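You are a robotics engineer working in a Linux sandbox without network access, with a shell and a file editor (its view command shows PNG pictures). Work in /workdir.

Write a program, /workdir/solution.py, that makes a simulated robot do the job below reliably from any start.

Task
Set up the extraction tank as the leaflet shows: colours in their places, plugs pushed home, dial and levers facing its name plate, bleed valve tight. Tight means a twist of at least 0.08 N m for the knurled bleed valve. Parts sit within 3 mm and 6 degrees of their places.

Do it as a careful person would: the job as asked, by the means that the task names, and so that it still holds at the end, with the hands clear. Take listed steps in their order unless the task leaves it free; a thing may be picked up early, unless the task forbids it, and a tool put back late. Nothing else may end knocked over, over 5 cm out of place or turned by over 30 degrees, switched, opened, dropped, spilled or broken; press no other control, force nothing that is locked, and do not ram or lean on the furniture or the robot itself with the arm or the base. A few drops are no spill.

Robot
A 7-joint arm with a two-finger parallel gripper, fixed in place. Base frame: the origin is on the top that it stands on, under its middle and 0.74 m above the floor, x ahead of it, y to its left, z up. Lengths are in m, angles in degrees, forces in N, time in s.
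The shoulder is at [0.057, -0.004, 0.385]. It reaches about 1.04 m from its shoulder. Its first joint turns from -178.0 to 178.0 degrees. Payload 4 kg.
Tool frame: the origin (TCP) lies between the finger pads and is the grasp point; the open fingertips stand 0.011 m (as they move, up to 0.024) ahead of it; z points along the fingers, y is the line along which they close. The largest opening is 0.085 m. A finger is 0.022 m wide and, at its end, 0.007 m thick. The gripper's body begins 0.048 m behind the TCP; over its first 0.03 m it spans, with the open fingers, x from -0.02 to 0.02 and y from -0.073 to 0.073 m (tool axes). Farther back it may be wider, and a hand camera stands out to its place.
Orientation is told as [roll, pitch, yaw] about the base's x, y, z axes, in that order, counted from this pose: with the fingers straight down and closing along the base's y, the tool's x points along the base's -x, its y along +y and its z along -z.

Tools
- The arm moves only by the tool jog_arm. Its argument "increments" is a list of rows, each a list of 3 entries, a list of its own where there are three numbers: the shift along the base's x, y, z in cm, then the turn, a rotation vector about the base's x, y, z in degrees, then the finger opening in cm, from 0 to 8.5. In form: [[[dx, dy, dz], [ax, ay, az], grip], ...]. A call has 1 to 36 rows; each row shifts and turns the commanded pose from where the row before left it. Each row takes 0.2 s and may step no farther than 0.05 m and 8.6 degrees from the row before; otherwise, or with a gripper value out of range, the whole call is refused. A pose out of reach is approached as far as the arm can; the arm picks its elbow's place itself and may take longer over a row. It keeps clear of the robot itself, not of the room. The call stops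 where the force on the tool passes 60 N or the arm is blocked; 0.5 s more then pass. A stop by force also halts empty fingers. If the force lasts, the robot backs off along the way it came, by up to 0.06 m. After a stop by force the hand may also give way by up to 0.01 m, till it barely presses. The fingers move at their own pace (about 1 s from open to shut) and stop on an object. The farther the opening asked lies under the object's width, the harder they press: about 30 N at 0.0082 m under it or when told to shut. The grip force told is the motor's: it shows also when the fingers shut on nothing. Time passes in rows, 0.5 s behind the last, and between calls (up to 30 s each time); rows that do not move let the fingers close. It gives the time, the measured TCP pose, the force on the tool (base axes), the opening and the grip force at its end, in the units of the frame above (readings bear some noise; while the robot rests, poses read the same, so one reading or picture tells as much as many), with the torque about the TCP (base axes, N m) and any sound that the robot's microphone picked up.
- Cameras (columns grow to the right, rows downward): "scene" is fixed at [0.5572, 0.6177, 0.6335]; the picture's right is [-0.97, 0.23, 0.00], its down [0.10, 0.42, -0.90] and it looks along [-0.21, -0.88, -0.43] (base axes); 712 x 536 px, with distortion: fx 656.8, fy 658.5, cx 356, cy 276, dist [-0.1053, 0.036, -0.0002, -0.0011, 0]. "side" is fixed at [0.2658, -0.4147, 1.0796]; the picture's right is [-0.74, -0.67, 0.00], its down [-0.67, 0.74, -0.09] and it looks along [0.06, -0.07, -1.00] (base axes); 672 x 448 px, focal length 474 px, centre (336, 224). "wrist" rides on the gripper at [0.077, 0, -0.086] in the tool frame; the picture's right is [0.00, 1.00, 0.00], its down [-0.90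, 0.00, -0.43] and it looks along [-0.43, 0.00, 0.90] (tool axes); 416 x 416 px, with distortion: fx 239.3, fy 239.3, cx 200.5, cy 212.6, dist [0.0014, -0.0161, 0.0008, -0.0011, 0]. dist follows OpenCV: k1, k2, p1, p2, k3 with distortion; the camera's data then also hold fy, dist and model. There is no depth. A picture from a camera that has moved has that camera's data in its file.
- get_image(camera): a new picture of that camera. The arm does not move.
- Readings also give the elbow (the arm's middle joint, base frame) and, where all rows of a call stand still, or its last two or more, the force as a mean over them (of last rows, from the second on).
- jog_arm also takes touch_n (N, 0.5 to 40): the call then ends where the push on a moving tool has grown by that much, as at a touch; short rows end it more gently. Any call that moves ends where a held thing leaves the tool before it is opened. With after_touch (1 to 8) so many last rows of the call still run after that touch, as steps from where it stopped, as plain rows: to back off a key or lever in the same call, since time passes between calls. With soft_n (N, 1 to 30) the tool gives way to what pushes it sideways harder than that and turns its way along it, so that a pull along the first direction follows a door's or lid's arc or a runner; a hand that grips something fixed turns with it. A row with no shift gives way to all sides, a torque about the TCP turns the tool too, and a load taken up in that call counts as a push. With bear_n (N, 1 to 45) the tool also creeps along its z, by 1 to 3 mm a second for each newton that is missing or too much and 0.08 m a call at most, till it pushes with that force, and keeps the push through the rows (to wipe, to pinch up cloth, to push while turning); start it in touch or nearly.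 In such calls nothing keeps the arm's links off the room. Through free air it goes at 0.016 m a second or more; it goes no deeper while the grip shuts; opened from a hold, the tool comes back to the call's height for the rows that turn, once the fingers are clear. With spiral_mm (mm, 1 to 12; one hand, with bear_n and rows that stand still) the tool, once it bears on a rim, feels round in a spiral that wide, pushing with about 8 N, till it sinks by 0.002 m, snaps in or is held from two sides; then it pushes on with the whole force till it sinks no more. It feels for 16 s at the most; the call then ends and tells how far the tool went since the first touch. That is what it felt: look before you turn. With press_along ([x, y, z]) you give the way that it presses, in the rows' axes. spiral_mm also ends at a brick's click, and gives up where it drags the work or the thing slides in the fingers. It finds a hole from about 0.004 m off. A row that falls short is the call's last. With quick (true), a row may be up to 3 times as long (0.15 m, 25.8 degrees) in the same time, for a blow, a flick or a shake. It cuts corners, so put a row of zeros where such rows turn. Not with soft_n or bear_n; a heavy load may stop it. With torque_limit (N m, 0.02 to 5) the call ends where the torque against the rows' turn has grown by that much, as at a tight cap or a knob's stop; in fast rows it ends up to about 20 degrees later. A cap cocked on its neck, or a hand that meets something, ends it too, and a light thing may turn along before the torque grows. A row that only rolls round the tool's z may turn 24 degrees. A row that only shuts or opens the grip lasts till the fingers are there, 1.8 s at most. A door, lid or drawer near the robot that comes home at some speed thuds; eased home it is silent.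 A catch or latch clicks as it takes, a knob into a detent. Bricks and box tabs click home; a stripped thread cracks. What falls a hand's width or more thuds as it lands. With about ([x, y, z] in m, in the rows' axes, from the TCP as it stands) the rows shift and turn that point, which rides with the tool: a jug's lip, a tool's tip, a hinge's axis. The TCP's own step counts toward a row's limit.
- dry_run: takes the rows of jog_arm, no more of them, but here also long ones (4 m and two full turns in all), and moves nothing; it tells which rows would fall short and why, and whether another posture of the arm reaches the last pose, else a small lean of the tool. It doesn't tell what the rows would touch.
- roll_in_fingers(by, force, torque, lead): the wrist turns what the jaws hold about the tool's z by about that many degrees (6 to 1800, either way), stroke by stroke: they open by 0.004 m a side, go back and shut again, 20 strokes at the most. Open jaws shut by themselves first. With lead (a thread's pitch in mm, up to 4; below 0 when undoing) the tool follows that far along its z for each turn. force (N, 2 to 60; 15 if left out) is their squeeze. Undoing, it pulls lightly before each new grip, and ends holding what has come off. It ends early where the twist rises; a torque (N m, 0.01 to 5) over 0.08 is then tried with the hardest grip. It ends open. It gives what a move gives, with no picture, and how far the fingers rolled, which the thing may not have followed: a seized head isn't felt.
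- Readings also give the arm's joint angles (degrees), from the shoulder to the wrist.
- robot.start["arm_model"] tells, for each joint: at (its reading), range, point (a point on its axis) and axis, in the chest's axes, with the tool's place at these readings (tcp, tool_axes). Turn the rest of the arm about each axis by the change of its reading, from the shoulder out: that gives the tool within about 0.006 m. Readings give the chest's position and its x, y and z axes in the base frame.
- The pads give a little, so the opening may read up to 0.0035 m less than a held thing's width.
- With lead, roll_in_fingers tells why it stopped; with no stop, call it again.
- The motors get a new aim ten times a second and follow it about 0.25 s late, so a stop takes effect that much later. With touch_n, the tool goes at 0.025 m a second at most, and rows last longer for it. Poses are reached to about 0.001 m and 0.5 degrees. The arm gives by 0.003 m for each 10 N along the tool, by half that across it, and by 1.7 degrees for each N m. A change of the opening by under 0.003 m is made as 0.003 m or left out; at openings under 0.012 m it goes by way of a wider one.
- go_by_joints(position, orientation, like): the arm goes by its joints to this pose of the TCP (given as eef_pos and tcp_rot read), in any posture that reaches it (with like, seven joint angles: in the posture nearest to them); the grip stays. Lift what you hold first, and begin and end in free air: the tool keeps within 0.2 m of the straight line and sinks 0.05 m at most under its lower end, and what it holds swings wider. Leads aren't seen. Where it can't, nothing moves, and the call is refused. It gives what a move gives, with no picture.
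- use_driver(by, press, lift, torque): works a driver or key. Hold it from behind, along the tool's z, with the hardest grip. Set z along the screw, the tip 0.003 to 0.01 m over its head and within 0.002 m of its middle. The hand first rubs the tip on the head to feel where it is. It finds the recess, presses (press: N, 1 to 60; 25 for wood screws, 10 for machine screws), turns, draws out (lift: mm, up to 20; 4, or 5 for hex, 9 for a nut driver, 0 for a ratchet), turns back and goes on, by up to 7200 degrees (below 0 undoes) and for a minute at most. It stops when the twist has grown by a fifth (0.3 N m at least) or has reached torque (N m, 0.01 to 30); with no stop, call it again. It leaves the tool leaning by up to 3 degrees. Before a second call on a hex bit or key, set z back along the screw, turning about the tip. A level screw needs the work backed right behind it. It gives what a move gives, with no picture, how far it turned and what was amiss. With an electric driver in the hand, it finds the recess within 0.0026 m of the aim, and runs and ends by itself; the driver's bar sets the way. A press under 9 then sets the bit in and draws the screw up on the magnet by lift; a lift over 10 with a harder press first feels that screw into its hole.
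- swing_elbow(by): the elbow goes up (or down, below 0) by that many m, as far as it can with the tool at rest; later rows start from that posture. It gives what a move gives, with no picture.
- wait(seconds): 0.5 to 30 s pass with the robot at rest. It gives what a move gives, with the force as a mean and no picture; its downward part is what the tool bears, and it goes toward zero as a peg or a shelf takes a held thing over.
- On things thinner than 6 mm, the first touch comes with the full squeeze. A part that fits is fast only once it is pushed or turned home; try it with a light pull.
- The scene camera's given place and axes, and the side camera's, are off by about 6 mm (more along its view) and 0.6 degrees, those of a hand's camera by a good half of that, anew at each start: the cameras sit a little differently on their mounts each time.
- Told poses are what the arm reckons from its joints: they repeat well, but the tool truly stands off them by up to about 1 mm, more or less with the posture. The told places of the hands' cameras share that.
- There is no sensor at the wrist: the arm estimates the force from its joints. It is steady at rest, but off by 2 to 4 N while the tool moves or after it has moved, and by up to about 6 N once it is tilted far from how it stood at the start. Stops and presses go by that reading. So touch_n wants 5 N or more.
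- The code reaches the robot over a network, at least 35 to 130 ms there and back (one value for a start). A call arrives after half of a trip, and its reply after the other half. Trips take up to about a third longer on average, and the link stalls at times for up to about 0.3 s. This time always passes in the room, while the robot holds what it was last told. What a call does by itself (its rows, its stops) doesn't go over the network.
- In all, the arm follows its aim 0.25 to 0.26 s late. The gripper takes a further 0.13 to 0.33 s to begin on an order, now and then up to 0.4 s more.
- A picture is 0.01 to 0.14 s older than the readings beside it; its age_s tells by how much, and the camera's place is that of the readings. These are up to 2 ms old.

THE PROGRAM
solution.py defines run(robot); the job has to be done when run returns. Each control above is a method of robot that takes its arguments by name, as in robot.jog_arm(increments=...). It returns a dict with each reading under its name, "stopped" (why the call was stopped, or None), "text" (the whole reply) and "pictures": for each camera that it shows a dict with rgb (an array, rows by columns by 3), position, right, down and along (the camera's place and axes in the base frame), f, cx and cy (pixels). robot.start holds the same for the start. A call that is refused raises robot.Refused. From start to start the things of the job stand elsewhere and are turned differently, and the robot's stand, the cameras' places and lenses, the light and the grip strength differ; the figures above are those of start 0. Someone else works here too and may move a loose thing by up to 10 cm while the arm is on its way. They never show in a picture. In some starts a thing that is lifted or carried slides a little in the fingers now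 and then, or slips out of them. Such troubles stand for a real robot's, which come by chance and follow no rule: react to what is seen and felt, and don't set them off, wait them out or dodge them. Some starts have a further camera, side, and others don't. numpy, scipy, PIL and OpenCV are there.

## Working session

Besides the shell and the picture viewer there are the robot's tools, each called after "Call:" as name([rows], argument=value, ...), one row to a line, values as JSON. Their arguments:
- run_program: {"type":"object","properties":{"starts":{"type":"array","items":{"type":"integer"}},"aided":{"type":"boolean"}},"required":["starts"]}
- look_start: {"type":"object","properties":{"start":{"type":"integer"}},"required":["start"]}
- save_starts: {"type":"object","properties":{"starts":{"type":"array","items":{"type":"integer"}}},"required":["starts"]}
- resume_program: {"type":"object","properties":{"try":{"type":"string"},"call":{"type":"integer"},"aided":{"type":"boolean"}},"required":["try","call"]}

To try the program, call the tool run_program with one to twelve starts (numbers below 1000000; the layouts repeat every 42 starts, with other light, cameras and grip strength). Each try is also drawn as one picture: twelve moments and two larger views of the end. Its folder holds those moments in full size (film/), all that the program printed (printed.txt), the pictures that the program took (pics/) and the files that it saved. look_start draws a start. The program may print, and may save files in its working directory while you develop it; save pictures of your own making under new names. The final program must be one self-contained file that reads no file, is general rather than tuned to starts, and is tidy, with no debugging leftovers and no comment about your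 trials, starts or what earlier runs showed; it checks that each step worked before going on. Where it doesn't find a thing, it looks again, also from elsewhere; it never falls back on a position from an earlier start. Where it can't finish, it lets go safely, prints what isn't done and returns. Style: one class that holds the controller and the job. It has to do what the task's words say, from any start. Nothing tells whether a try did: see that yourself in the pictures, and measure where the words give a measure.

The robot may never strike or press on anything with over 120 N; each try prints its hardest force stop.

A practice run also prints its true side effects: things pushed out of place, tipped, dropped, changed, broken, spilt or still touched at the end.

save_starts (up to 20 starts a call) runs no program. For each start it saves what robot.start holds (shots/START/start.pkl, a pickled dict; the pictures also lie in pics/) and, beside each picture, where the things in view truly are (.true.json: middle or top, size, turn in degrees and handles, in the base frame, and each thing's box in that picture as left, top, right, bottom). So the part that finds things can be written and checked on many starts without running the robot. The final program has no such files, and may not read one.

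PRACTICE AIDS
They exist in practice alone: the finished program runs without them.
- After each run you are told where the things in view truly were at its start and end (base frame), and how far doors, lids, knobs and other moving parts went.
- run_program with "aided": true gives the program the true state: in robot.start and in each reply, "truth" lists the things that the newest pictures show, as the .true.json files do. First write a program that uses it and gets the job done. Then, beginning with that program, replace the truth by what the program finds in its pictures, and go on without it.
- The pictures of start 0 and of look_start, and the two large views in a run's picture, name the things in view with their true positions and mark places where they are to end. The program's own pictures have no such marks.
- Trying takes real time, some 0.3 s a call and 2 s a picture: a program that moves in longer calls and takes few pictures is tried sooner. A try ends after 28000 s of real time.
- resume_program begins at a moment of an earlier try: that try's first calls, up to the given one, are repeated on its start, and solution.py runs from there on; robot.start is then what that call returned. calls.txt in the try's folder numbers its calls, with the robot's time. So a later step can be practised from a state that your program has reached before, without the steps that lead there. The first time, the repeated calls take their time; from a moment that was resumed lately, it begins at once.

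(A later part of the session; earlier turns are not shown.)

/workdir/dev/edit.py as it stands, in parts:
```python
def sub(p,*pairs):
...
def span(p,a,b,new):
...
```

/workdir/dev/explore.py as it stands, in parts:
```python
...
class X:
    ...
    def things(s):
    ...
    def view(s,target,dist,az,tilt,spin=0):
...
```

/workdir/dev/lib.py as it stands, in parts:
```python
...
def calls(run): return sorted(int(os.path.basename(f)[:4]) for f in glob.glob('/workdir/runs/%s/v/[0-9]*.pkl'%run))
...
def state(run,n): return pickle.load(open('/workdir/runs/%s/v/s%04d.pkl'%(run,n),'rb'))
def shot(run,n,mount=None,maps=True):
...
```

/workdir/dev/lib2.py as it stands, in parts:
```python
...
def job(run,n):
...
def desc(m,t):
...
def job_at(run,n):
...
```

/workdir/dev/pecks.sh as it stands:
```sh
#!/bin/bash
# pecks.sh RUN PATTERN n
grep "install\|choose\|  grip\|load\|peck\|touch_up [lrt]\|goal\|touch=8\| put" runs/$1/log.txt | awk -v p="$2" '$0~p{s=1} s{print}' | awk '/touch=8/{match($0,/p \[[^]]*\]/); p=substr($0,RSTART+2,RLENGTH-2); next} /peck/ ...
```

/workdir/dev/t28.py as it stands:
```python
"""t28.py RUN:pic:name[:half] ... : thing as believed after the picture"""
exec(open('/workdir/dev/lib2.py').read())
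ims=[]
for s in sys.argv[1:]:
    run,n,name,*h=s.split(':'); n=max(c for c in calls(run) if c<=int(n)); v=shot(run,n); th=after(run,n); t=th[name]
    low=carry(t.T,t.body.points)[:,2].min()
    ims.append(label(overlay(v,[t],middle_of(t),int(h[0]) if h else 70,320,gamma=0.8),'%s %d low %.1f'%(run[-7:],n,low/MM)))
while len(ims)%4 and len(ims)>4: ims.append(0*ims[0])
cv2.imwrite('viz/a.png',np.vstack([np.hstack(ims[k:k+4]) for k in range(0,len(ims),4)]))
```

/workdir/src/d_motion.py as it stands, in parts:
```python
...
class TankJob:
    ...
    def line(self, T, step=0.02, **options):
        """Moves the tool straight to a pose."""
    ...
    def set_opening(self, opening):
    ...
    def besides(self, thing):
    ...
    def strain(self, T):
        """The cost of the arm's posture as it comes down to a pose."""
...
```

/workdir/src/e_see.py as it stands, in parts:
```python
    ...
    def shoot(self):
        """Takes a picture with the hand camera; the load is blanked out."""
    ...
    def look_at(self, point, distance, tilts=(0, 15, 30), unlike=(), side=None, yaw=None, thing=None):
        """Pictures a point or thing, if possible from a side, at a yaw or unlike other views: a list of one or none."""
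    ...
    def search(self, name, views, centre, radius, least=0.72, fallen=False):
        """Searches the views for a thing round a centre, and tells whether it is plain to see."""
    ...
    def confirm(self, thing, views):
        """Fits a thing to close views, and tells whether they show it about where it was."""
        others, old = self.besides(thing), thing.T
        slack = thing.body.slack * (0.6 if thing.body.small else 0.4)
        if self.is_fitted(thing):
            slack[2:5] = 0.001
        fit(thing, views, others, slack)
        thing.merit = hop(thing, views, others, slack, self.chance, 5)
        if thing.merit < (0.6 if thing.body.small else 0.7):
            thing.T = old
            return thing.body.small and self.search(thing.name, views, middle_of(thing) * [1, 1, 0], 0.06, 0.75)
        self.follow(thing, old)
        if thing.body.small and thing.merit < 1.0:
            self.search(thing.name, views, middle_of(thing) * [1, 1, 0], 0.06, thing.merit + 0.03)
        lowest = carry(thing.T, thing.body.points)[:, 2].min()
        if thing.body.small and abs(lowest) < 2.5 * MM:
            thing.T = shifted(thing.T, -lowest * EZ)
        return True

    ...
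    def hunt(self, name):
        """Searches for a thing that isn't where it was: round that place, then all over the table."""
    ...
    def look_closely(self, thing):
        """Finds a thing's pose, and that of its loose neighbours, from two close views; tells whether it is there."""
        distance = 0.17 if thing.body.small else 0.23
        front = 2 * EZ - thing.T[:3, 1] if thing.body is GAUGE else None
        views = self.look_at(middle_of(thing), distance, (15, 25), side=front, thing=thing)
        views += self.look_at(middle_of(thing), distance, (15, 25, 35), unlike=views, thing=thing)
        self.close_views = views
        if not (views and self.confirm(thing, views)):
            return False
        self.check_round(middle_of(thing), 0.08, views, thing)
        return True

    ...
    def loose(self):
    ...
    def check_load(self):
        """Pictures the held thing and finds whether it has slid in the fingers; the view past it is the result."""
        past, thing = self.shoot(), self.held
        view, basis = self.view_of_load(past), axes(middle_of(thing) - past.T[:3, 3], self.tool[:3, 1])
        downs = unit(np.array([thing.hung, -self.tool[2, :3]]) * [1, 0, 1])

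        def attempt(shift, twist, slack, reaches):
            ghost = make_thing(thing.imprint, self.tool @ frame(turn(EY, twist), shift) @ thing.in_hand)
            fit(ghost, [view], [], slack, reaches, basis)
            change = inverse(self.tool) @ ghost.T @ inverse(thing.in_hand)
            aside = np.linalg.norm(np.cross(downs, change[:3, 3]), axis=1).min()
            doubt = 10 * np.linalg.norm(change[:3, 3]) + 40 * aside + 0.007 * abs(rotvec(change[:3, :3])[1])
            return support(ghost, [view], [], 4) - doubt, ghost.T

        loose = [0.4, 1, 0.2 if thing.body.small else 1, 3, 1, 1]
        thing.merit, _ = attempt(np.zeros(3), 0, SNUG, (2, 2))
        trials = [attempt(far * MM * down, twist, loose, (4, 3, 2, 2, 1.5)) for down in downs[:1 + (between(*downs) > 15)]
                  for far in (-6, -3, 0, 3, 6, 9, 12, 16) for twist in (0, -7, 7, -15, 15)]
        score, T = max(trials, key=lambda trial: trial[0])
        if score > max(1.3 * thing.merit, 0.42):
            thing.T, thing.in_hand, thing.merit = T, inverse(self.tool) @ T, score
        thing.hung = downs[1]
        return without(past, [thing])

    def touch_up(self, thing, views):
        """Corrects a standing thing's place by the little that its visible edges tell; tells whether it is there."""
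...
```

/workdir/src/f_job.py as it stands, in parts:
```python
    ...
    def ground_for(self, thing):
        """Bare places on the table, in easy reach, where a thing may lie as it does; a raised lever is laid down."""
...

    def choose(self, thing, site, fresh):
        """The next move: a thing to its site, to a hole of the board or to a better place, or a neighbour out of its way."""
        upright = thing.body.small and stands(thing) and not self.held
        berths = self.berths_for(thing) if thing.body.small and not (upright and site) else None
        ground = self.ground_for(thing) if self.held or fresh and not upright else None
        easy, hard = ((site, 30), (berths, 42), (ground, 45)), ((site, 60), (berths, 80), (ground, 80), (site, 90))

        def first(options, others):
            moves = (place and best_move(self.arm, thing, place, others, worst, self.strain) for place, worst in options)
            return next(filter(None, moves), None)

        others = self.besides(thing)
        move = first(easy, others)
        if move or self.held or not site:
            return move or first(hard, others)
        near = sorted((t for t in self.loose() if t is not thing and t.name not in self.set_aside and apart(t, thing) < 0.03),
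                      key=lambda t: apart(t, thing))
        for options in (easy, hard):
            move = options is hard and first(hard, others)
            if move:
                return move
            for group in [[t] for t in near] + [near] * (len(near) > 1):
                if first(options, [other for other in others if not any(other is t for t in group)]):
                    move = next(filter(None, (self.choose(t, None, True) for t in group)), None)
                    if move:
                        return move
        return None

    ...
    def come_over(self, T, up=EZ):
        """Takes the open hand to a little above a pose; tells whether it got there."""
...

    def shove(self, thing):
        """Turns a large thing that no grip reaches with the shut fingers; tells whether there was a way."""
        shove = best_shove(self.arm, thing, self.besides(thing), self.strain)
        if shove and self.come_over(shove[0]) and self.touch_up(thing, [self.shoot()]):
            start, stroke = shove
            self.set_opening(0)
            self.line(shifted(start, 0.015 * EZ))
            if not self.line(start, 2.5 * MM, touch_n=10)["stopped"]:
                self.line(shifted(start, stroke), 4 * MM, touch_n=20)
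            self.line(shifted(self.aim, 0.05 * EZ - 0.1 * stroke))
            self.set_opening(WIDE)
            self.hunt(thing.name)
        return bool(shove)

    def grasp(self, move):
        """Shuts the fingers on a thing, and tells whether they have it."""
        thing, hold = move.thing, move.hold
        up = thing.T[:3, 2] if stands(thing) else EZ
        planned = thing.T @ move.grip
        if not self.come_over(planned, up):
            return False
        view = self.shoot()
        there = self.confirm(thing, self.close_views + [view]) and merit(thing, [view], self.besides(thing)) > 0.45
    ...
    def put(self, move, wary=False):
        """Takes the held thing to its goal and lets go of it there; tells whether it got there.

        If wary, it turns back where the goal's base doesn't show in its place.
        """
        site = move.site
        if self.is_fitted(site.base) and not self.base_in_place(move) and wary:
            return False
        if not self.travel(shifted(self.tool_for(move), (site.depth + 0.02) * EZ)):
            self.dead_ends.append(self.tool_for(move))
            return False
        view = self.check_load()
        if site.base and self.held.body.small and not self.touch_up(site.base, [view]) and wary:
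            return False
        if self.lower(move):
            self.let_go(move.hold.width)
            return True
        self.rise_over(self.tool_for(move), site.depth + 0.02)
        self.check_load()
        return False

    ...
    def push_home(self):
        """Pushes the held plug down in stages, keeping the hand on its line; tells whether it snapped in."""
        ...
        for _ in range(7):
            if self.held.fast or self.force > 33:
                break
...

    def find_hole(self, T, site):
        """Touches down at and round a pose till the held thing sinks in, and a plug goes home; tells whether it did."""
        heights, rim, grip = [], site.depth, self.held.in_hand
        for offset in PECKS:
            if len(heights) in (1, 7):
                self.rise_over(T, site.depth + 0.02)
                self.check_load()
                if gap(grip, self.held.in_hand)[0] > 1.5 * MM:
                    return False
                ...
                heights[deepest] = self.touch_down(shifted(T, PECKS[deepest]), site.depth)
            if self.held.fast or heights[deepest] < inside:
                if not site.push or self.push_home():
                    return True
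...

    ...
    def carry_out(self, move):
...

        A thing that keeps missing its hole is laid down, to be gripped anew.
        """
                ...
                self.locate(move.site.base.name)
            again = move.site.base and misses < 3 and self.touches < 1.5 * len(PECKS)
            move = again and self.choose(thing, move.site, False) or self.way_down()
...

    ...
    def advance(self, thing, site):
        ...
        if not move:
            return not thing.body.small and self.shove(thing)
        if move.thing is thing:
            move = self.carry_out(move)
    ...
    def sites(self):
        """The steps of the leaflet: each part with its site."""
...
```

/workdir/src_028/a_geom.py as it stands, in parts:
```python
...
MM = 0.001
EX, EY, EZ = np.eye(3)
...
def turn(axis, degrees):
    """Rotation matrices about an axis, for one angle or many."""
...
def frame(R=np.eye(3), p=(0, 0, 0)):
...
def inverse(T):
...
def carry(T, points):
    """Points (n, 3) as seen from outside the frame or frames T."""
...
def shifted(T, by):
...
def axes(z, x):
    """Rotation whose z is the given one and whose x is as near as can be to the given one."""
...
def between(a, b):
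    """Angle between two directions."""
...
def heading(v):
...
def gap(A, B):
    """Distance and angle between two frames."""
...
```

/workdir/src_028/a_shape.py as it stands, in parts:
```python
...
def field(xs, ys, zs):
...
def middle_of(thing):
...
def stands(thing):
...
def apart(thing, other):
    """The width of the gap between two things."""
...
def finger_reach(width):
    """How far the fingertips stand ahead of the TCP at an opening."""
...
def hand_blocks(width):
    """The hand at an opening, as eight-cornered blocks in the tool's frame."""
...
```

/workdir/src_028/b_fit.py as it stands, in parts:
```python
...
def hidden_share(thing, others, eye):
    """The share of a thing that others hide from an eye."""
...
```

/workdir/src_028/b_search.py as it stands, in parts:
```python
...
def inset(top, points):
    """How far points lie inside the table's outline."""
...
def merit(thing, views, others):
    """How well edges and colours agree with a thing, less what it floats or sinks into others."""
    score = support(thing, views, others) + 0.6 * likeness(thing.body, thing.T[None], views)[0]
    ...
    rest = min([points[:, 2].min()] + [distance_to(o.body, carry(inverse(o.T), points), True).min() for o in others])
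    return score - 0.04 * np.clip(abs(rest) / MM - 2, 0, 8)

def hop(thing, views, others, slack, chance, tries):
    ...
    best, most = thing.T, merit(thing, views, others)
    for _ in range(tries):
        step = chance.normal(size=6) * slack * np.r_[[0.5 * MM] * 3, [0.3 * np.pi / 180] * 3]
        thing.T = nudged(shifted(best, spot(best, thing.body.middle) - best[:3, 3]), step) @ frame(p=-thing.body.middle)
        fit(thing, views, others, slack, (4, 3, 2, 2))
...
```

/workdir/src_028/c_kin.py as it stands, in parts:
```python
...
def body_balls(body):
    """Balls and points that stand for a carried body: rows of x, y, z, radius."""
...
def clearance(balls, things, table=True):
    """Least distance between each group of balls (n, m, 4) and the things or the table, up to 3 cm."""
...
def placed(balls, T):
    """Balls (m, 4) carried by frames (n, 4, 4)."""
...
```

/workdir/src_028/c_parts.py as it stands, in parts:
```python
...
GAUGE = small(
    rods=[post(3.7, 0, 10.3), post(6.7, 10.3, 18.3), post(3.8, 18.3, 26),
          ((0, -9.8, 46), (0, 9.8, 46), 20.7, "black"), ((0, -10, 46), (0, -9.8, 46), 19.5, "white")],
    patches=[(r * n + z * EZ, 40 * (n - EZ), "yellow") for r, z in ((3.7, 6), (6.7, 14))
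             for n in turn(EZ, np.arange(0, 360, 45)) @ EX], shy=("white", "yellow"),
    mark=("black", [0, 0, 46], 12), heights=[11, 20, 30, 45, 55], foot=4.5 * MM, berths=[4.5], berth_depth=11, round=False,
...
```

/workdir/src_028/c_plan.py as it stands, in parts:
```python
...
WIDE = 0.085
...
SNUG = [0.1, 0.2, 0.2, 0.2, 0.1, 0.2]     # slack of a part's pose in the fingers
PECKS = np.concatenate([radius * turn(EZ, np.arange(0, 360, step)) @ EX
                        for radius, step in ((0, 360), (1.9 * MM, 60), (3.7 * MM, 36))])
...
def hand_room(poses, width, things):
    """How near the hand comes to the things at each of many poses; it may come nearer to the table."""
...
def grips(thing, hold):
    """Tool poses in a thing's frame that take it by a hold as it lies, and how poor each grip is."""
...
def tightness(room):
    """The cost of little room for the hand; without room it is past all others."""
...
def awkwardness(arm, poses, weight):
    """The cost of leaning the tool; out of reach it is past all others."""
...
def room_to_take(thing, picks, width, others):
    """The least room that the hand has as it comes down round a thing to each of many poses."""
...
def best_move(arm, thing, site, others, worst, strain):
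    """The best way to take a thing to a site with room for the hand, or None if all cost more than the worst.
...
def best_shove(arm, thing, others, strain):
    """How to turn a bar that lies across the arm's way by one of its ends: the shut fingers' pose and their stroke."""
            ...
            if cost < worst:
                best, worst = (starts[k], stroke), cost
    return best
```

View /workdir/viz/a.png

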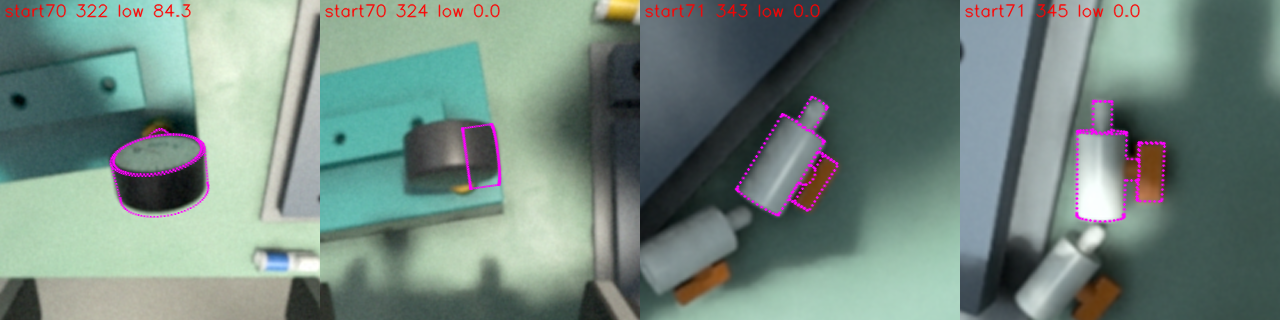

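```bash
cd /workdir; export OMP_NUM_THREADS=1; cat > dev/t37.py <<'E'
exec(open('/workdir/dev/lib2.py').read())
run,n,*names=sys.argv[1].split(':'); j=job(run,int(n))
for name in names:
  t=j.things[name]; print(name,middle_of(t)/MM,t.T[:3,2],t.T[:3,1],[(o.name,round(apart(o,t)/MM)) for o in j.loose() if o is not t and apart(o,t)<0.03])
  for h in t.body.holds:
    P_,c=grips(t,h); s=''
    if not len(c): continue
    for g in (4,2.5,1.5):
        GAP=g*MM; r=room_to_take(t,t.T@P_,h.width,j.besides(t)); tot=c+tightness(r)+awkwardness(j.arm,t.T@P_,.05); k=tot.argmin(); s+=' | g%.1f max room %.1f n%d best %.0f'%(g,r.max()/MM,(r>.4*MM).sum(),tot[k])
    print('  w%.1f'%(h.width/MM),'flat'*h.flat,len(c),s)
  for g in (4,2.5):
    GAP=g*MM; G=j.ground_for(t); print('  ground',g,len(G.frames),desc(best_move(j.arm,t,G,j.besides(t),120,j.strain),t))
  GAP=4*MM
E
python dev/t37.py "029_start71:346:stopcock 1:stopcock 2"; grep -n "def apart" -A6 src/*.py | cut -d- -f3-; grep -n "def hand_blocks" -A32 src/*.py | cut -d- -f3-
```

```text
stopcock 1 [435.4082  57.8767   5.908 ] [0.5378 0.8429 0.0168] [ 0.8047 -0.5191  0.2881] [('stopcock 2', 3)]
  w14.9  818  | g4.0 max room -0.3 n0 best 999 | g2.5 max room -0.4 n0 best 999 | g1.5 max room 0.0 n0 best 999
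  w35.0  150  | g4.0 max room -1.0 n0 best 1024 | g2.5 max room -1.0 n0 best 1024 | g1.5 max room -1.2 n0 best 1024
  ground 4 80 none
  ground 2.5 80 none
stopcock 2 [466.6276  84.6929   7.3555] [0.9038 0.3549 0.2391] [ 0.2682 -0.9052  0.3297] [('stopcock 1', 3)]
  w14.9  1314  | g4.0 max room -0.6 n0 best 999 | g2.5 max room -1.2 n0 best 999 | g1.5 max room -1.3 n0 best 999
  w26.4  60  | g4.0 max room 0.9 n2 best 38 | g2.5 max room 2.0 n2 best 27 | g1.5 max room 1.2 n2 best 27
  w35.0  82  | g4.0 max room -4.4 n0 best 1029 | g2.5 max room -3.3 n0 best 1029 | g1.5 max room -2.9 n0 best 1029
  ground 4 80 none
  ground 2.5 80 none
src/a_shape.py:155:def apart(thing, other):
    """The width of the gap between two things."""
    return distance_to(other.body, carry(inverse(other.T) @ thing.T, thing.body.points)).min()


def finger_reach(width):
    """How far the fingertips stand ahead of the TCP at an opening."""
src/a_shape.py:165:def hand_blocks(width):
    """The hand at an opening, as eight-cornered blocks in the tool's frame."""
    w, tip = width / MM / 2, finger_reach(width) / MM
    knee = (min(w + 50, 73), -64 - 0.5 * max(w - 15, 0))
    side_views = [
        (11, [(w, tip), (w + 7, tip), (w + 7.5, tip - 7), (w, tip - 7)]),
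        (11.5, [(w, tip - 7), (w + 11.5, tip - 9), (w + 13, tip - 35), (w, tip - 35)]),
        (14, [(w + 0.5, tip - 35), (w + 15, tip - 35), (w + 32, tip - 47), (w + 1, tip - 52)]),
        (8, [(w + 18, tip - 52), (w + 32, tip - 47), knee, (knee[0] - 18, knee[1])]),
        (19.5, [(w + 1, tip - 42), (w + 14, tip - 42), (21, -78), (6, -78)]),
        (15, [(30, -76), knee, (knee[0] - 5, knee[1] - 20), (30, -96)])]
    blocks = [[(x, s * y, z) for x in (-half, half) for y, z in quad]
              for half, quad in side_views for s in (-1, 1)]
    profiles = [
        (23, [(-15, -48), (15, -48), (15, -75), (-15, -75)]),
        (38, [(-20, -72), (20, -72), (38, -100), (-38, -100)]),
        (19, [(-55, -79), (-28, -79), (-28, -126), (-55, -126)]),
        (23, [(62, -97), (89, -82), (102, -106), (74, -124)]),
        (12, [(36, -116), (66, -102), (74, -118), (36, -134)]),
        (46, [(36, -124), (80, -124), (80, -178), (36, -178)])]
    blocks += [[(x, y, z) for y in (-half, half) for x, z in quad] for half, quad in profiles]
    return np.array(blocks) * MM
```

```bash
cd /workdir; export OMP_NUM_THREADS=1; cat > /tmp/t.py <<'E'
exec(open('/workdir/dev/lib2.py').read())
j=job('029_start71',346); t=j.things['stopcock 1']; print(t.T, carry(t.T,t.body.points)[:,2].min())
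for h in t.body.holds[1:]:
    if h.closing is not None: print(h.width,h.flat,h.closing@t.T[2,:3],carry(t.T,h.contacts)[[0,-1],2]/MM,len(grips(t,h)[1]))
b=j.things['board']
for n in ('stopcock 1','stopcock 2'):
    t=j.things[n]; L=inverse(b.T)@t.T; print(n,L[:3,3]/MM,L[:3,2],L[:3,1],apart(b,t),apart(t,b))
E
python /tmp/t.py; grep -n "^def finger_reach" -A4 src/a_shape.py
```

```text
[[-0.2516  0.8047  0.5378  0.4307]
 [ 0.1414 -0.5191  0.8429  0.0401]
 [ 0.9575  0.2881  0.0168  0.0073]
 [ 0.      0.      0.      1.    ]] 0.0
0.0264 False 0.2880977709068872 [5.8223 6.1079] 0
0.035 False 0.016802890819859168 [5.8335 9.321 ] 150
0.026000000000000002 True -0.021872161870324563 [3.2897 3.5838] 0
0.026000000000000002 True 0.5698666865725314 [7.8855 8.1795] 0
stopcock 1 [ 93.6621 -28.7806   7.3871] [ 0.2197 -0.9754  0.0174] [-0.9354 -0.2056  0.2878] 0.0036838324039362696 0.0035449976627325575
stopcock 2 [101.8921 -67.5155   5.2071] [-0.3846 -0.8915  0.2393] [-0.8317  0.4472  0.3292] 0.0008275786732322883 0.0009224323656634017
160:def finger_reach(width):
161-    """How far the fingertips stand ahead of the TCP at an opening."""
162-    return np.sqrt(0.0575 ** 2 - (width / 2 - 0.0055) ** 2) - 0.033
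163-
164-
```

```bash
cd /workdir; g(){ sed 's/  */ /g; s/ cpu [0-9]*//; s/slid \[0. 0. 0.\] \[0. 0. 0.\]//' | cut -c1-${1:-230}; }; grep "choose\|  grip\|load\|confirm.*\(rack\|tank\)\|search.*\(rack\|tank\)\|touch_up\| put\|HUNT\|WAYD" runs/029_start64/log.txt | awk '/choose rack/{s=1} s' | head -42 | g 130; echo; dev/pecks.sh 029_start66 "install gauge" 9 | g 330
```

```text
 choose rack -> ground cost 8.0 w32.0 pick20 place20 cam+ tip [-0.3 0. 16.1]
 confirm 76 rack 3 True 1.21 err [-0.2 0.3 0.3] tilt 0/0 yaw 111.2/111.0
 grip 81 79 err [-0.4 0.2 0.4] tilt 0/0 yaw 111.4/111.0
 load 86 0.87  err [0.2 1. 0.3] tilt 0/0 yaw 131.0/131.0
 put True
 confirm 97 rack 2 True 1.14 err [-0.1 0.3 1. ] tilt 0/0 yaw 130.9/131.0
 choose rack -> tank cost 11.3 w32.0 pick0 place0 cam+ tip [ 4. -0. 23.5]
 confirm 99 rack 3 True 1.17 err [0.1 0.2 0.8] tilt 0/0 yaw 130.9/131.0
 grip 104 142 err [0.5 0.3 0.7] tilt 1/0 yaw 130.9/131.0
 touch_up tank [-1. -0.4] sup 0.46 err [-5.2 -5.2 0. ] tilt 0/0 yaw -142.8/-143.0
 load 112 0.87  err [-0.1 0.1 0.4] tilt 0/0 yaw -143.0/-143.0
 load 117 0.15  err [4.9 3.7 2.3] tilt 0/25 yaw -143.0/-143.0
 load 142 0.14  err [4.9 3.7 2.3] tilt 1/26 yaw -142.8/-142.0
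 load 183 0.17  err [5.3 4.1 2.4] tilt 0/26 yaw -142.9/-143.0
 put False
 confirm 188 tank 2 False 0.53 err [-26.2 8.8 0. ] tilt 0/0 yaw -142.8/-153.0
 HUNT tank
 search 194 tank 3 True 1.05 err [ 0.8 -0.7 0. ] tilt 0/0 yaw -153.6/-153.0
 confirm 198 tank 2 True 0.95 err [0.4 0.6 0. ] tilt 0/0 yaw -152.7/-153.0
 confirm 202 tank 2 True 0.98 err [0.2 0.8 0. ] tilt 0/0 yaw -153.1/-153.0
 choose rack -> tank cost 5.1 w32.0 pick1 place0 cam- tip [ 4.5 -0. 23.8]
 touch_up tank [ 0.4 -1.6] sup 0.50 err [ 0.7 -0.8 0. ] tilt 0/0 yaw -153.3/-153.0
 load 208 0.44  err [-4.1 -1.6 2.9] tilt 0/21 yaw 26.6/27.0
 load 213 0.38  err [-4.8 -1.7 2.9] tilt 0/24 yaw 26.5/27.0
 load 238 0.44 slid [ 0.3 -0.1 -1.8] [-0.2 1.4 -0. ] err [-4.5 -2.4 4.8] tilt 1/24 yaw 27.2/27.0
 load 239 0.49  err [-4.5 -2.4 4.5] tilt 1/24 yaw 27.2/27.0
 put False
 confirm 244 tank 2 True 1.06 err [1.2 1.5 0. ] tilt 0/0 yaw -154.1/-154.0
 choose rack -> tank cost 13.5 w32.0 pick1 place1 cam- tip [ 4.6 0. 22.1]
 touch_up tank [-1. 0.3] sup 0.54 err [0.2 1.8 0. ] tilt 0/0 yaw -154.2/-154.0
 load 250 0.40  err [-3.9 -1.8 3.9] tilt 0/20 yaw 25.7/26.0
 load 255 0.47  err [-4.1 -2.3 4.5] tilt 0/24 yaw 25.7/26.0
 load 280 0.47  err [-4.2 -2.3 4.4] tilt 0/24 yaw 25.6/26.0
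 load 321 0.31  err [-4.5 -2.5 4.1] tilt 1/24 yaw 25.5/26.0
 put False
 confirm 326 tank 2 False 0.52 err [-3.8 18.8 0. ] tilt 0/0 yaw -154.2/-146.0
 HUNT tank
 search 332 tank 3 True 1.03 err [-1.1 -0.3 0. ] tilt 0/0 yaw -146.0/-146.0
 confirm 336 tank 2 True 0.96 err [-1. 0.5 0. ] tilt 0/0 yaw -146.2/-146.0
 confirm 340 tank 2 True 0.93 err [-0.8 0.6 0. ] tilt 0/0 yaw -146.1/-146.0
 WAYDOWN
 choose rack -> ground cost 1.5 w32.0 pick1 place1 cam- tip [ 4.6 0. 22.1]

SNAP 307 install gauge
 choose gauge -> lid cost 3.6 w19.8 pick17 place0 cam+ tip [ 0. -0. 44.]
 grip 319 38 err [1.3 3.7 0.6] tilt 15/2 yaw 70.8/71.0
 touch_up lid [-0.1 0.1] sup 0.67 err [ 0.2 0.2 -0. ] tilt 0/0 yaw 59.4/59.0
 load 327 0.66  err [2.4 3.4 0.3] tilt 0/15 yaw 59.4/59.0
 touch_up lid [-0.1 0.3] sup 0.65 err [ 0.1 0.5 -0. ] tilt 0/0 yaw 59.4/59.0
 goal [ 518.9 -294.6 152.9]
10.0 [ 519. -294.7 162.9]; load 332 0.70  err [2.4 3.2 0.6] tilt 0/15 yaw 59.4/59.0
10.1 [ 520.3 -294.6 163. ]; 10.1 [ 519.2 -292.6 163. ]; 10.3 [ 517.7 -292.5 163.2]; 0.6 [ 515.9 -295.8 153.5]; -2.5 [ 518.1 -295.9 150.4]; -2.4 [ 520. -296.4 150.5]; load 365 0.24  err [ 0.6 -0.1 -22.6] tilt 0/31 yaw 59.4/59.0
```

```bash
cd /workdir; export OMP_NUM_THREADS=1; g(){ sed 's/  */ /g; s/ cpu [0-9]*//; s/slid \[0. 0. 0.\] \[0. 0. 0.\]//' | cut -c1-${1:-230}; }; grep "search.*tank\|confirm.*tank\|touch_up tank\|mount" runs/029_start64/log.txt | head -9 | g; grep "\(search\|confirm\).*gauge" runs/029_start66/log.txt | head -8 | g;  grep "\(search\|confirm\|grip\|load\|choose\)" runs/029_start68/log.txt | awk '/choose gauge/{s=1} s' | head -9 | g; python dev/t28.py 029_start66:309:gauge 029_start66:311:gauge 029_start66:314:gauge 029_start66:319:gauge 029_start64:21:tank:150 029_start64:23:tank:150 029_start64:25:tank:150 029_start64:110:tank:200
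```

```text
 mount [1.9 0.1 2. ] [0.1, -0.03, -0.24] 6 err [-0.4 0.3 -0.1] tilt 0/0 yaw 135.1/135.0
 search 19 tank 3 True 1.07 err [-4.3 -3.8 0. ] tilt 0/0 yaw 37.0/-143.0
 confirm 23 tank 2 True 0.99 err [-4.3 -4.3 0. ] tilt 0/0 yaw 37.1/-143.0
 confirm 25 tank 1 True 0.96 err [-4.2 -4.7 0. ] tilt 0/0 yaw 37.2/-143.0
 touch_up tank [-1. -0.4] sup 0.46 err [-5.2 -5.2 0. ] tilt 0/0 yaw -142.8/-143.0
 confirm 188 tank 2 False 0.53 err [-26.2 8.8 0. ] tilt 0/0 yaw -142.8/-153.0
 search 194 tank 3 True 1.05 err [ 0.8 -0.7 0. ] tilt 0/0 yaw -153.6/-153.0
 confirm 198 tank 2 True 0.95 err [0.4 0.6 0. ] tilt 0/0 yaw -152.7/-153.0
 confirm 202 tank 2 True 0.98 err [0.2 0.8 0. ] tilt 0/0 yaw -153.1/-153.0
 search 19 gauge 6 True 0.90 err [ 2.9 2.4 -0.1] tilt 14/0 yaw 69.4/71.0
 search 311 gauge 2 False 
 confirm 311 gauge 2 True 0.89 err [1.3 3.8 0.7] tilt 17/0 yaw 70.3/71.0
 search 314 gauge 3 False 
 confirm 314 gauge 3 True 0.97 err [1.1 3.4 0.6] tilt 16/0 yaw 70.8/71.0
 search 526 gauge 2 False 
 confirm 526 gauge 2 False 0.11 err [-101.5 55.2 6.1] tilt 45/79 yaw -99.8/-168.0
 search 532 gauge 3 True 1.00 err [ 1.2 -0.2 1.5] tilt 78/79 yaw -158.7/-168.0
 choose gauge -> board cost 38.9 w41.4 pick60 place47 cam- tip [ 3.5 0.2 38.5]
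 search 301 gauge 3 False 
 confirm 301 gauge 3 True 0.95 err [-0.3 -0.5 1.6] tilt 96/94 yaw -76.5/-76.0
 grip 306 154 err [-0.2 0.3 1.7] tilt 96/95 yaw -76.7/-76.0
 load 312 0.77  err [-0.1 0.3 1.4] tilt 0/2 yaw -25.0/-29.0
 confirm 317 board 2 True 1.07 err [-0.2 -1.6 -0.1] tilt 0/0 yaw 134.8/135.0
 confirm 317 stopcock 1 2 True 1.08 err [-0.5 -0.6 2.6] tilt 14/16 yaw 29.7/29.0
 choose gauge -> board cost 9.1 w41.4 pick11 place47 cam- tip [ 3.5 0.4 38.2]
 load 320 0.78  err [-0.4 0.3 1.5] tilt 0/2 yaw 14.8/11.0
```

View /workdir/viz/a.png

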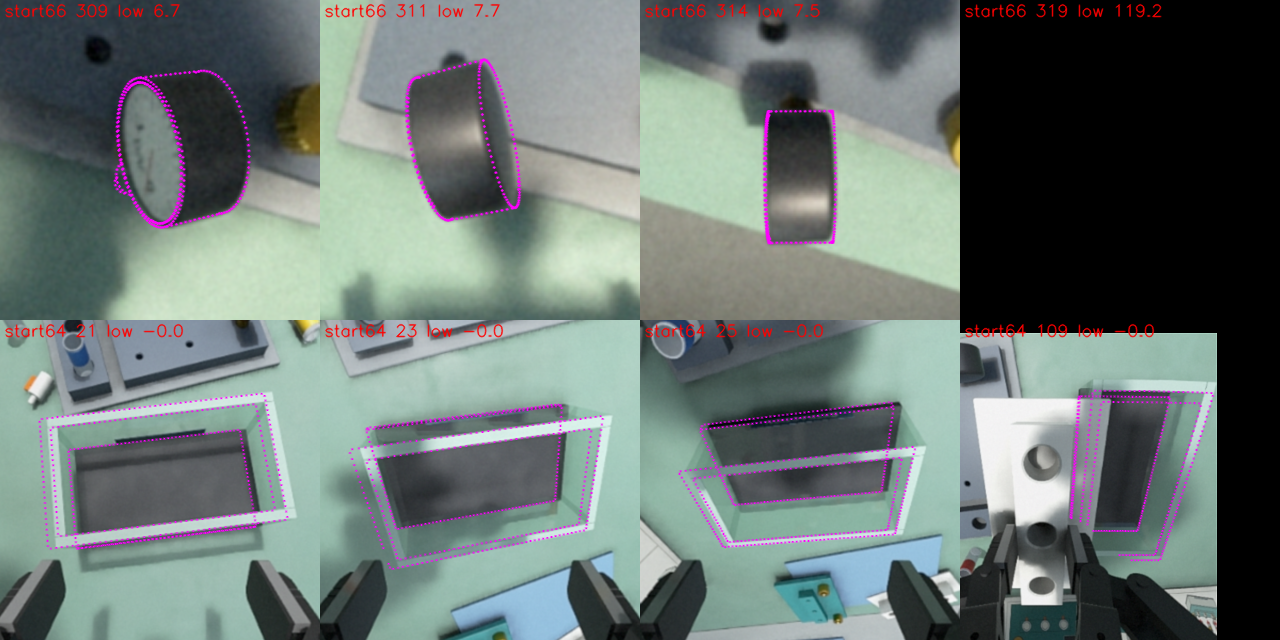

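```bash
cd /workdir; export OMP_NUM_THREADS=1; cat > /tmp/t.py <<'E'
import re,glob,numpy as np
def arr(s): return np.array(s.replace('-',' -').split(),float)
M=[]; big={}
for r in sorted(glob.glob('runs/02[6-9]*')):
    cur=''; low=[]
    for l in open(r+'/log.txt'):
        m=re.match(r' choose (.*?) +(flat)? *->',l)
        if m: cur=m[1]
        m=re.match(r'  load (\d+) (\S+) slid .* err \[(.*?)\] tilt (\d+)/(\d+)',l)
        if m:
            M.append(float(m[2]))
            if float(m[2])<0.42: low.append('%s@%s %s e%.0f t%d'%(cur[:7],m[1],m[2],np.linalg.norm(arr(m[3])),abs(int(m[4])-int(m[5]))))
        m=re.match(r'  confirm (\d+) (tank|lid|rack|board) \d True (\S+) err \[(.*?)\]',l)
        if m:
            e=np.linalg.norm(arr(m[4])[:2]); big.setdefault(m[2],[]).append(e)
            if e>2.8: low.append('CONF %s@%s e%.1f'%(m[2],m[1],e))
    if low: print(r[5:],'; '.join(low[:7]))
print(len(M),np.percentile(M,[2,5,10,50])); print({k:(len(v),np.percentile(v,[50,95,100]).round(1)) for k,v in big.items()})
E
python /tmp/t.py
```

```text
026_start21 red car@600 0.41 e1 t1
026_start27 stopcoc@456 0.31 e3 t2
026_start36 stopcoc@617 0.29 e5 t3
028_start12 stopcoc@404 0.17 e3 t2; red car@694 0.41 e3 t5
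028_start14 yellow @687 0.40 e2 t0
028_start4 red car@630 0.38 e1 t2
029_start64 CONF tank@23 e6.1; CONF tank@25 e6.3; rack@117 0.15 e7 t25; rack@142 0.14 e7 t25; rack@183 0.17 e7 t26; rack@213 0.38 e6 t24; rack@250 0.40 e6 t20
029_start66 gauge@365 0.24 e23 t31; gauge@414 0.23 e27 t67; gauge@425 0.19 e27 t66; gauge@438 0.24 e27 t66; gauge@464 0.20 e27 t67; gauge@505 0.20 e27 t67; gauge@514 0.29 e24 t20
029_start67 stopcoc@504 0.29 e20 t2
725 [0.31 0.5  0.59 0.73]
{'tank': (81, array([0.9, 2. , 6.3])), 'rack': (180, array([0.6, 1.3, 1.7])), 'lid': (158, array([0.6, 1.1, 1.7])), 'board': (7, array([1.2, 1.6, 1.6]))}
```

```bash
cd /workdir; export OMP_NUM_THREADS=1; grep -n "^def axes" -A6 src/a_geom.py | cut -d- -f2-; grep -n "^def field" -A4 src/*.py | cut -d- -f3-; grep -n "^def body_balls" -A12 src/*.py | cut -d- -f3-; grep -n "^def clearance" -A16 src/*.py | cut -d- -f3-; grep -n "^def inset" -A12 src/*.py | cut -d- -f3-; grep -n "^def stands" -A3 src/*.py | cut -d- -f3-;  grep -n "^def make_thing" -A4 src/*.py | cut -d- -f3-
```

```text
62:def axes(z, x):
    """Rotation whose z is the given one and whose x is as near as can be to the given one."""
    z = unit(z)
    y = unit(np.cross(z, x))
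    return np.stack([np.cross(y, z), y, np.broadcast_to(z, y.shape)], -1)


src/a_shape.py:22:def field(xs, ys, zs):
    return np.stack(np.meshgrid(xs, ys, zs), -1).reshape(-1, 3)


def post(r, z0, z1, colour=None, x=0, y=0):
src/c_kin.py:105:def body_balls(body):
    """Balls and points that stand for a carried body: rows of x, y, z, radius."""
    points = body.points[::max(1, len(body.points) // 150)]
    return np.c_[points, np.zeros(len(points))]


def arm_balls(arm, q):
    """Balls (n, m, 4) along the links for joint angles (n, 7)."""
    elbow, wrist, tool = forward(arm, q)
    links = [(arm.shoulder + 0 * elbow, elbow, 0.058), (elbow, wrist, 0.055),
             (wrist, spot(tool, [0, 0, -0.24]), 0.052)]
    return np.stack([np.c_[a + s * (b - a), np.full(len(q), r)]
                     for a, b, r in links for s in np.linspace(0.1, 1, 7)], 1)
src/c_kin.py:128:def clearance(balls, things, table=True):
    """Least distance between each group of balls (n, m, 4) and the things or the table, up to 3 cm."""
    flat = balls.reshape(-1, 4)
    bottoms = flat[:, 2] - flat[:, 3]
    least = np.minimum(bottoms, 0.03) if table else np.full(len(flat), 0.03)
    for thing in things:
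        corners = carry(thing.T, thing.body.corners)
        low, high = corners.min(0) - 0.03, corners.max(0) + 0.03
        near = np.flatnonzero(bottoms < high[2])
        for k in (0, 1):
            near = near[np.abs(flat[near, k] - (low[k] + high[k]) / 2) < (high[k] - low[k]) / 2 + flat[near, 3]]
        if len(near):
            d = distance_to(thing.body, carry(inverse(thing.T), flat[near, :3])) - flat[near, 3]
            least[near] = np.minimum(least[near], d)
    return least.reshape(balls.shape[:-1]).min(-1)


src/b_search.py:66:def inset(top, points):
    """How far points lie inside the table's outline."""
    return np.min(points[..., :2] @ top.edges[:, :2].T + top.edges[:, 2], -1)


def pinhole(view, local):
    return local[..., :2] / np.maximum(local[..., 2:], 0.02) * np.float32(view.lens.f) + np.float32(view.lens.centre)


def likeness(body, poses, views):
    """How well the body's colours agree with the views at each of many poses (0 to 1)."""
    paint, scores, areas = body.paint, [], []
    for name in np.unique(paint.colours):
src/a_shape.py:99:def stands(thing):
    return thing.T[2, 2] > 0.85


src/a_shape.py:86:def make_thing(body, T, name=None):
    """A body at a pose; merit tells how well the pictures show it there, and fast that it is pushed or screwed home.

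    While it is held, in_hand is its pose in the tool's frame, hold the way it is gripped, imprint how
    it looked then and hung the way in which its weight last pulled.
```

```bash
cd /workdir; export OMP_NUM_THREADS=1; cat > /tmp/e.py <<'E'
exec(open('/workdir/dev/edit.py').read())
sub('src/c_plan.py',
("""    \"\"\"How to turn a bar that lies across the arm's way by one of its ends: the shut fingers' pose and their stroke.\"\"\"""",
 """    \"\"\"How to turn a bar that lies across the arm's way by one of its ends: the hand's opening, pose and stroke.\"\"\""""),
("""                best, worst = (starts[k], stroke), cost
    return best
""","""                best, worst = (0, starts[k], stroke), cost
    return best


def best_rake(arm, thing, others, strain, top):
    \"\"\"How to draw a small thing out of a tight spot with the inside of a finger: the hand's opening, pose and stroke.\"\"\"
    points, centre, best, worst = carry(thing.T, thing.body.points[::3]), middle_of(thing), None, 900
    tilt, aside, height = field(np.arange(-40, 41, 20), np.array([-9, 0, 9]) * MM, np.arange(0.5, 14, 1.6) * MM).T
    for way in turn(EZ, np.arange(0, 360, 15)) @ EX:
        stroke, across = 0.028 * way, np.cross(EZ, way)
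        moved = shifted(thing.T, np.linspace(0, 0.9, 5)[:, None] * stroke)
        spare = np.minimum(clearance(placed(body_balls(thing.body), moved), others, False), 0.02)
        if spare.min() < spare[0] - 2 * MM or spare[-1] < spare[0] + 6 * MM or inset(top, centre + stroke) < 0.04:
            continue
        for opening, side, _ in field([0.05, WIDE], [-1, 1], 0):
            R, tip = axes(-EZ, side * across) @ turn(EY, tilt), finger_reach(opening)
            poses = frame(R, centre + aside[:, None] * across - tip * R[..., 2])
            lowest = carry(poses, hand_blocks(opening)[:4].reshape(-1, 3))[..., 2].min(1)
            poses = shifted(poses, (points[:, 2].min() + height - lowest)[:, None] * EZ)
            local = carry(inverse(poses), points)
            depth = np.where(np.abs(local[..., 0]) < 0.012, tip - local[..., 2], 0)
            rear = np.where(depth > 0, (points - centre) @ way, 0).min(1)
            starts = shifted(poses, (rear - 2.5 * MM + opening / 2)[:, None] * way)
            room = np.min([hand_room(shifted(starts, rise * EZ), opening, [thing, *others]) for rise in (0, 0.015)]
                          + [hand_room(shifted(starts, share * stroke), opening, others) for share in (0.5, 1)], 0)
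            costs = (tightness(room) + awkwardness(arm, starts, 0.1) + 999 * (depth.max(1) < 5 * MM)
                     + 500 * np.abs(aside) + 700 * height - 1000 * spare[-1])
            cost = costs.min() + (strain(starts[costs.argmin()]) if costs.min() < worst else 0)
            if cost < worst:
                best, worst = (opening, starts[costs.argmin()], stroke), cost
    return best
"""),
("PECKS = np","LOST = 0.33           # a held part that shows no better than this has moved in the fingers\nPECKS = np"))
span('src/f_job.py',"    def shove(self, thing):","    def grasp(",'''    def shove(self, thing):
        """Pushes a thing that no grip reaches to where one may; tells whether there was a way."""
        if thing.body.small:
            shove = not stands(thing) and best_rake(self.arm, thing, self.besides(thing), self.strain, self.top)
        else:
            shove = best_shove(self.arm, thing, self.besides(thing), self.strain)
        if shove and self.come_over(shove[1]) and self.touch_up(thing, [self.shoot()]):
            opening, start, stroke = shove
            self.set_opening(opening)
            self.line(shifted(start, 0.015 * EZ))
            self.line(start, 2.5 * MM, touch_n=10)
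            if gap(self.tool, start)[0] < 3 * MM:
                self.line(shifted(self.tool, stroke), 4 * MM, touch_n=20)
                self.line(shifted(self.aim, -0.1 * stroke))
            else:
                self.dead_ends.append(start)
            self.line(shifted(self.aim, 0.05 * EZ))
            self.set_opening(WIDE)
            self.hunt(thing.name)
        return bool(shove)

''')
sub('src/f_job.py',
("""        near = sorted((t for t in self.loose() if t is not thing and t.name not in self.set_aside and apart(t, thing) < 0.03),
                      key=lambda t: apart(t, thing))
""","""        near = [t for t in self.neighbours(thing) if t.name not in self.set_aside]
"""),
("""    def choose(self, thing, site, fresh):""","""    def neighbours(self, thing):
        \"\"\"The loose small things close by a thing, the nearest first.\"\"\"
        return sorted((t for t in self.loose() if t is not thing and apart(t, thing) < 0.03), key=lambda t: apart(t, thing))

    def choose(self, thing, site, fresh):"""),
("            return not thing.body.small and self.shove(thing)\n","            return any(map(self.shove, [thing, *self.neighbours(thing)]))\n"),
("""        view = self.check_load()
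        if site.base and self.held.body.small""","""        view = self.check_load()
        if site.base and self.held.merit < LOST:
            return False
        if site.base and self.held.body.small"""),
("            if self.held.fast or self.force > 33:","            if self.held.fast or self.force > 33 or gap(start, self.tool)[0] > 0.012:"),
("""        heights, rim, grip = [], site.depth, self.held.in_hand
        for offset in PECKS:
            if len(heights) in (1, 7):
""","""        heights, rim, grip, pushed = [], site.depth, self.held.in_hand, False
        for offset in PECKS:
            if len(heights) in (1, 7) or pushed:
"""),
("                if gap(grip, self.held.in_hand)[0] > 1.5 * MM:","                if gap(grip, self.held.in_hand)[0] > 1.5 * MM or self.held.merit < LOST:"),
("""            if self.held.fast or heights[deepest] < inside:
                if not""","""            pushed = self.held.fast or heights[deepest] < inside
            if pushed:
                if not"""),
("misses < 3 and self.touches < 1.5 * len(PECKS)","misses < 3 and self.touches < 1.5 * len(PECKS) and thing.merit >= LOST"),
("A thing that keeps missing its hole is laid down, to be gripped anew.","A thing that keeps missing its hole, or has moved in the fingers, is laid down to be gripped anew."))
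sub('src/b_search.py',
("""    for _ in range(tries):
        step = chance.normal(size=6) * slack * np.r_[[0.5 * MM] * 3, [0.3 * np.pi / 180] * 3]
""","""    steps = list(chance.normal(size=(tries, 6)) * slack * np.r_[[0.5 * MM] * 3, [0.3 * np.pi / 180] * 3])
    if not thing.body.small:
        steps = [np.r_[side * 7 * MM * thing.T[:3, k], 0, 0, 0] for k in (0, 1) for side in (-1, 1)] + steps
    for step in steps:
"""),
("""    return score - 0.04 * np.clip(abs(rest) / MM - 2, 0, 8)""","""    hidden = min(hidden_share(thing, others, view.T[:3, 3]) for view in views)
    return score - 0.04 * np.clip(abs(rest) / MM - 2, 0, 8) - max(hidden - 0.6, 0)"""),
("less what it floats or sinks into others.","less where it floats, sinks into others or is hidden."))
sub('src/e_see.py',
("""        if thing.merit < (0.6 if thing.body.small else 0.7):
            thing.T = old
            return thing.body.small and self.search(""","""        loose = thing.body.small and not thing.fast
        if thing.merit < (0.6 if thing.body.small else 0.7):
            thing.T = old
            return loose and self.search("""),
("        if thing.body.small and thing.merit < 1.0:","        if loose and thing.merit < 1.0:"),
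("""        front = 2 * EZ - thing.T[:3, 1] if thing.body is GAUGE else None
        views = self.look_at(middle_of(thing), distance, (15, 25), side=front, thing=thing)
""","""        low = thing.body is GAUGE and thing.T[2, 2] > 0.5
        front = (2 - 1.3 * low) * EZ - thing.T[:3, 1] if thing.body is GAUGE else None
        views = self.look_at(middle_of(thing), distance, (35, 45, 55) if low else (15, 25), side=front, thing=thing)
"""),
("for twist in (0, -7, 7, -15, 15)]","for twist in (0, -7, 7, -15, 15, -24, 24)]"))
E
python /tmp/e.py; dev/mk.sh; cat > /tmp/t.py <<'E'
exec(open('/workdir/dev/lib2.py').read())
j=job('029_start71',346)
for n in ('stopcock 1','stopcock 2'):
    t=j.things[n]; t0=time.time(); r=best_rake(j.arm,t,j.besides(t),j.strain,j.top); b=inverse(j.things['board'].T)
    print(n,r and (r[0],'tilt %.0f'%between(r[1][:3,2],-EZ),'low %.1f'%(carry(r[1],hand_blocks(r[0])[:2].reshape(-1,3))[:,2].min()/MM),'room',hand_room(r[1][None],r[0],[t])/MM,hand_room(r[1][None],r[0],j.besides(t))/MM,b[:3,:3]@r[2]/MM),'%.1fs'%(time.time()-t0))
    if r:
        old=t.T; t.T=shifted(t.T,r[2]*.9); print('  then',desc(j.choose(t,j.sites()[n],True),t)); t.T=old
j=job_at('029_start64',21); V=[shot('029_start64',n) for n in (21,23)]; t=j.things['tank']; q=[q for q in V[0].truth if 'extraction' in q['name']][0]
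print(j.confirm(t,V),t.merit,(t.T[:2,3]-q['centre'][:2])/MM)
j=job_at('029_start70',322); V=[shot('029_start70',n) for n in (322,324)]; t=j.things['gauge']; q=[q for q in V[0].truth if 'gauge' in q['name']][0]
print(j.confirm(t,V),t.merit,(middle_of(t)-q['centre'])/MM, heading(t.T[:3,0]))
f=state('029_start70',325)['things']['gauge'][0]; t.T=f; print(merit(t,V,j.besides(t)),[hidden_share(t,j.besides(t),v.T[:3,3]) for v in V])
for run in ('029_start60','029_start72','029_start73'):
  L=open('runs/%s/log.txt'%run).read().split('\n')
  for k,l in enumerate(L):
    if 'sits_at' in l and 'tube True' in l:
        name=l.split('sits_at ')[1].split(' True')[0]; n=max(int(x.split()[1]) for x in L[:k] if x.startswith(('  confirm','  search'))); c=[x for x in calls(run) if x<=n][-2:]; j=job_at(run,c[0]); t=j.things[name]; V=[shot(run,x) for x in c]
        print(run,name,[round(hidden_share(t,j.besides(t),v.T[:3,3]),2) for v in V],l.split('True')[1][:6],end='; ')
E
python /tmp/t.py
```

```text
stopcock 1 (np.float64(0.05), 'tilt 40', 'low 10.3', 'room', array([2.1208]), array([2.1621]), array([19.7181, 19.8795, -0.0003])) 8.4s
  then stopcock 1 > board cost 41.3 w14.9 pick45 place44 cam+ tip [ 0.   0.  28.1]
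stopcock 2 (np.float64(0.05), 'tilt 0', 'low 7.1', 'room', array([0.5886]), array([1.1748]), array([27.0752, -7.1366,  0.0155])) 7.4s
  then stopcock 2 > board cost 33.4 w14.9 pick33 place46 cam+ tip [-1.2 -0.8 28.1]
True 1.0913361802913326 [ 0.8771 -0.1992]
True 0.7234879037860054 [-0.3675  0.7624  0.2648] 6.418716263690183
0.71208397313659 [np.float64(0.868421052631579), np.float64(0.8157894736842105)]
029_start60 red tube [np.float64(0.19), np.float64(0.19)]  0.88 ; 029_start60 yellow tube [np.float64(0.19), np.float64(0.19)]  0.94 ; 029_start60 blue tube [np.float64(0.19), np.float64(0.19)]  0.85 ; 029_start72 red tube [np.float64(0.19), np.float64(0.19)]  0.88 ; 029_start72 yellow tube [np.float64(0.19), np.float64(0.19)]  0.92 ; 029_start72 blue tube [np.float64(0.19), np.float64(0.19)]  0.81 ; 029_start73 red tube [np.float64(0.19), np.float64(0.19)]  1.00 ; 029_start73 yellow tube [np.float64(0.19), np.float64(0.19)]  0.92 ; 029_start73 blue tube [np.float64(0.19), np.float64(0.19)]  1.02 ; 
```

```bash
cd /workdir; export OMP_NUM_THREADS=1; python - <<'E'
exec(open('/workdir/dev/edit.py').read())
sub('src/b_search.py',("max(hidden - 0.6, 0)","max(hidden - 0.5, 0)"))
sub('src/c_plan.py',("+ 500 * np.abs(aside) + 700 * height - 1000 * spare[-1])","+ 500 * np.abs(aside) + 2000 * np.maximum(height, 4 * MM) - 1000 * spare[-1])"),("awkwardness(arm, starts, 0.1) + 999","awkwardness(arm, starts, 0.2) + 999"))
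E
sed -i '/^j=job_at(.029_start64/,$d' /tmp/t.py; python /tmp/t.py; dev/pecks.sh 029_start68 "install gauge" 16 | tail -12 | sed 's/slid \[0. 0. 0.\] \[0. 0. 0.\]//' | cut -c1-300; grep "touch_up board" runs/029_start68/log.txt | tail -25 | head -6; python dev/t28.py 029_start68:320:gauge:130 029_start68:325:gauge:130 029_start68:350:gauge:130 029_start68:391:gauge:130
```

```text
stopcock 1 (np.float64(0.05), 'tilt 0', 'low 7.1', 'room', array([1.6293]), array([1.248]), array([27.0162,  7.3571,  0.0087])) 8.4s
  then stopcock 1 > ground cost 31.1 w35.0 pick15 place15 cam- tip [-1.7 -9.5 17.5]
stopcock 2 (np.float64(0.05), 'tilt 0', 'low 7.1', 'room', array([0.5886]), array([1.1748]), array([27.0752, -7.1366,  0.0155])) 7.4s
  then stopcock 2 > board cost 33.4 w14.9 pick33 place46 cam+ tip [-1.2 -0.8 28.1]
 put False
 choose gauge -> board cost 9.1 w41.4 pick11 place47 cam- tip [ 3.5 0.4 38.2]
 load 320 0.78  err [-0.4 0.3 1.5] tilt 0/2 yaw 14.8/11.0
 goal [628.9 68. 66.3]
7.6 [629.7 68.8 73.9]; load 325 0.74  err [-0.1 0.6 1. ] tilt 0/2 yaw 14.6/11.0
7.6 [630.8 68.7 73.9]; 7.3 [630.6 69.5 73.6]; 7.0 [628.5 70.2 73.3]; 7.2 [627.4 68.3 73.5]; 7.5 [627.9 67. 73.8]; 7.3 [630.3 66.9 73.6]; load 350 0.69 slid [-0.7 -0.7 -2. ] [ 1.9 -1.7 -0.1] err [-1.3 1.7 1.9] tilt 2/3 yaw 13.5/13.0
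 load 351 0.78  err [-1.4 1.8 1.7] tilt 2/3 yaw 13.5/13.0
 put False
 choose gauge -> board cost 9.2 w41.4 pick11 place47 cam- tip [ 4.8 -0.3 36.9]
 load 361 0.79  err [-0.5 2. 1.6] tilt 0/2 yaw 14.8/14.0
 goal [630. 66.9 65. ]
8.6 [630.2 66.9 73.6]; load 366 0.78  err [-1.5 2.1 1.3] tilt 0/2 yaw 14.3/14.0
  touch_up board [0.5 0.4] sup 0.61 err [ 0.6 -0.2 -0.1] tilt 0/0 yaw 134.9/135.0
  touch_up board [-0.3 -0.3] sup 0.49 err [ 0.3 -0.5 -0.1] tilt 0/0 yaw 134.9/135.0
  touch_up board [0.2 0.5] sup 0.65 err [ 0.6  0.  -0.1] tilt 0/0 yaw 134.9/135.0
  touch_up board [-0.3 -0.4] sup 0.41 err [ 0.3 -0.4 -0.1] tilt 0/0 yaw 134.9/135.0
  touch_up board [0. 0.] sup 0.19 err [ 0.3 -0.4 -0.1] tilt 0/0 yaw 134.9/135.0
  touch_up board [-0.  -0.8] sup 0.50 err [-0.2 -2.4 -0.1] tilt 0/0 yaw 134.7/135.0
```

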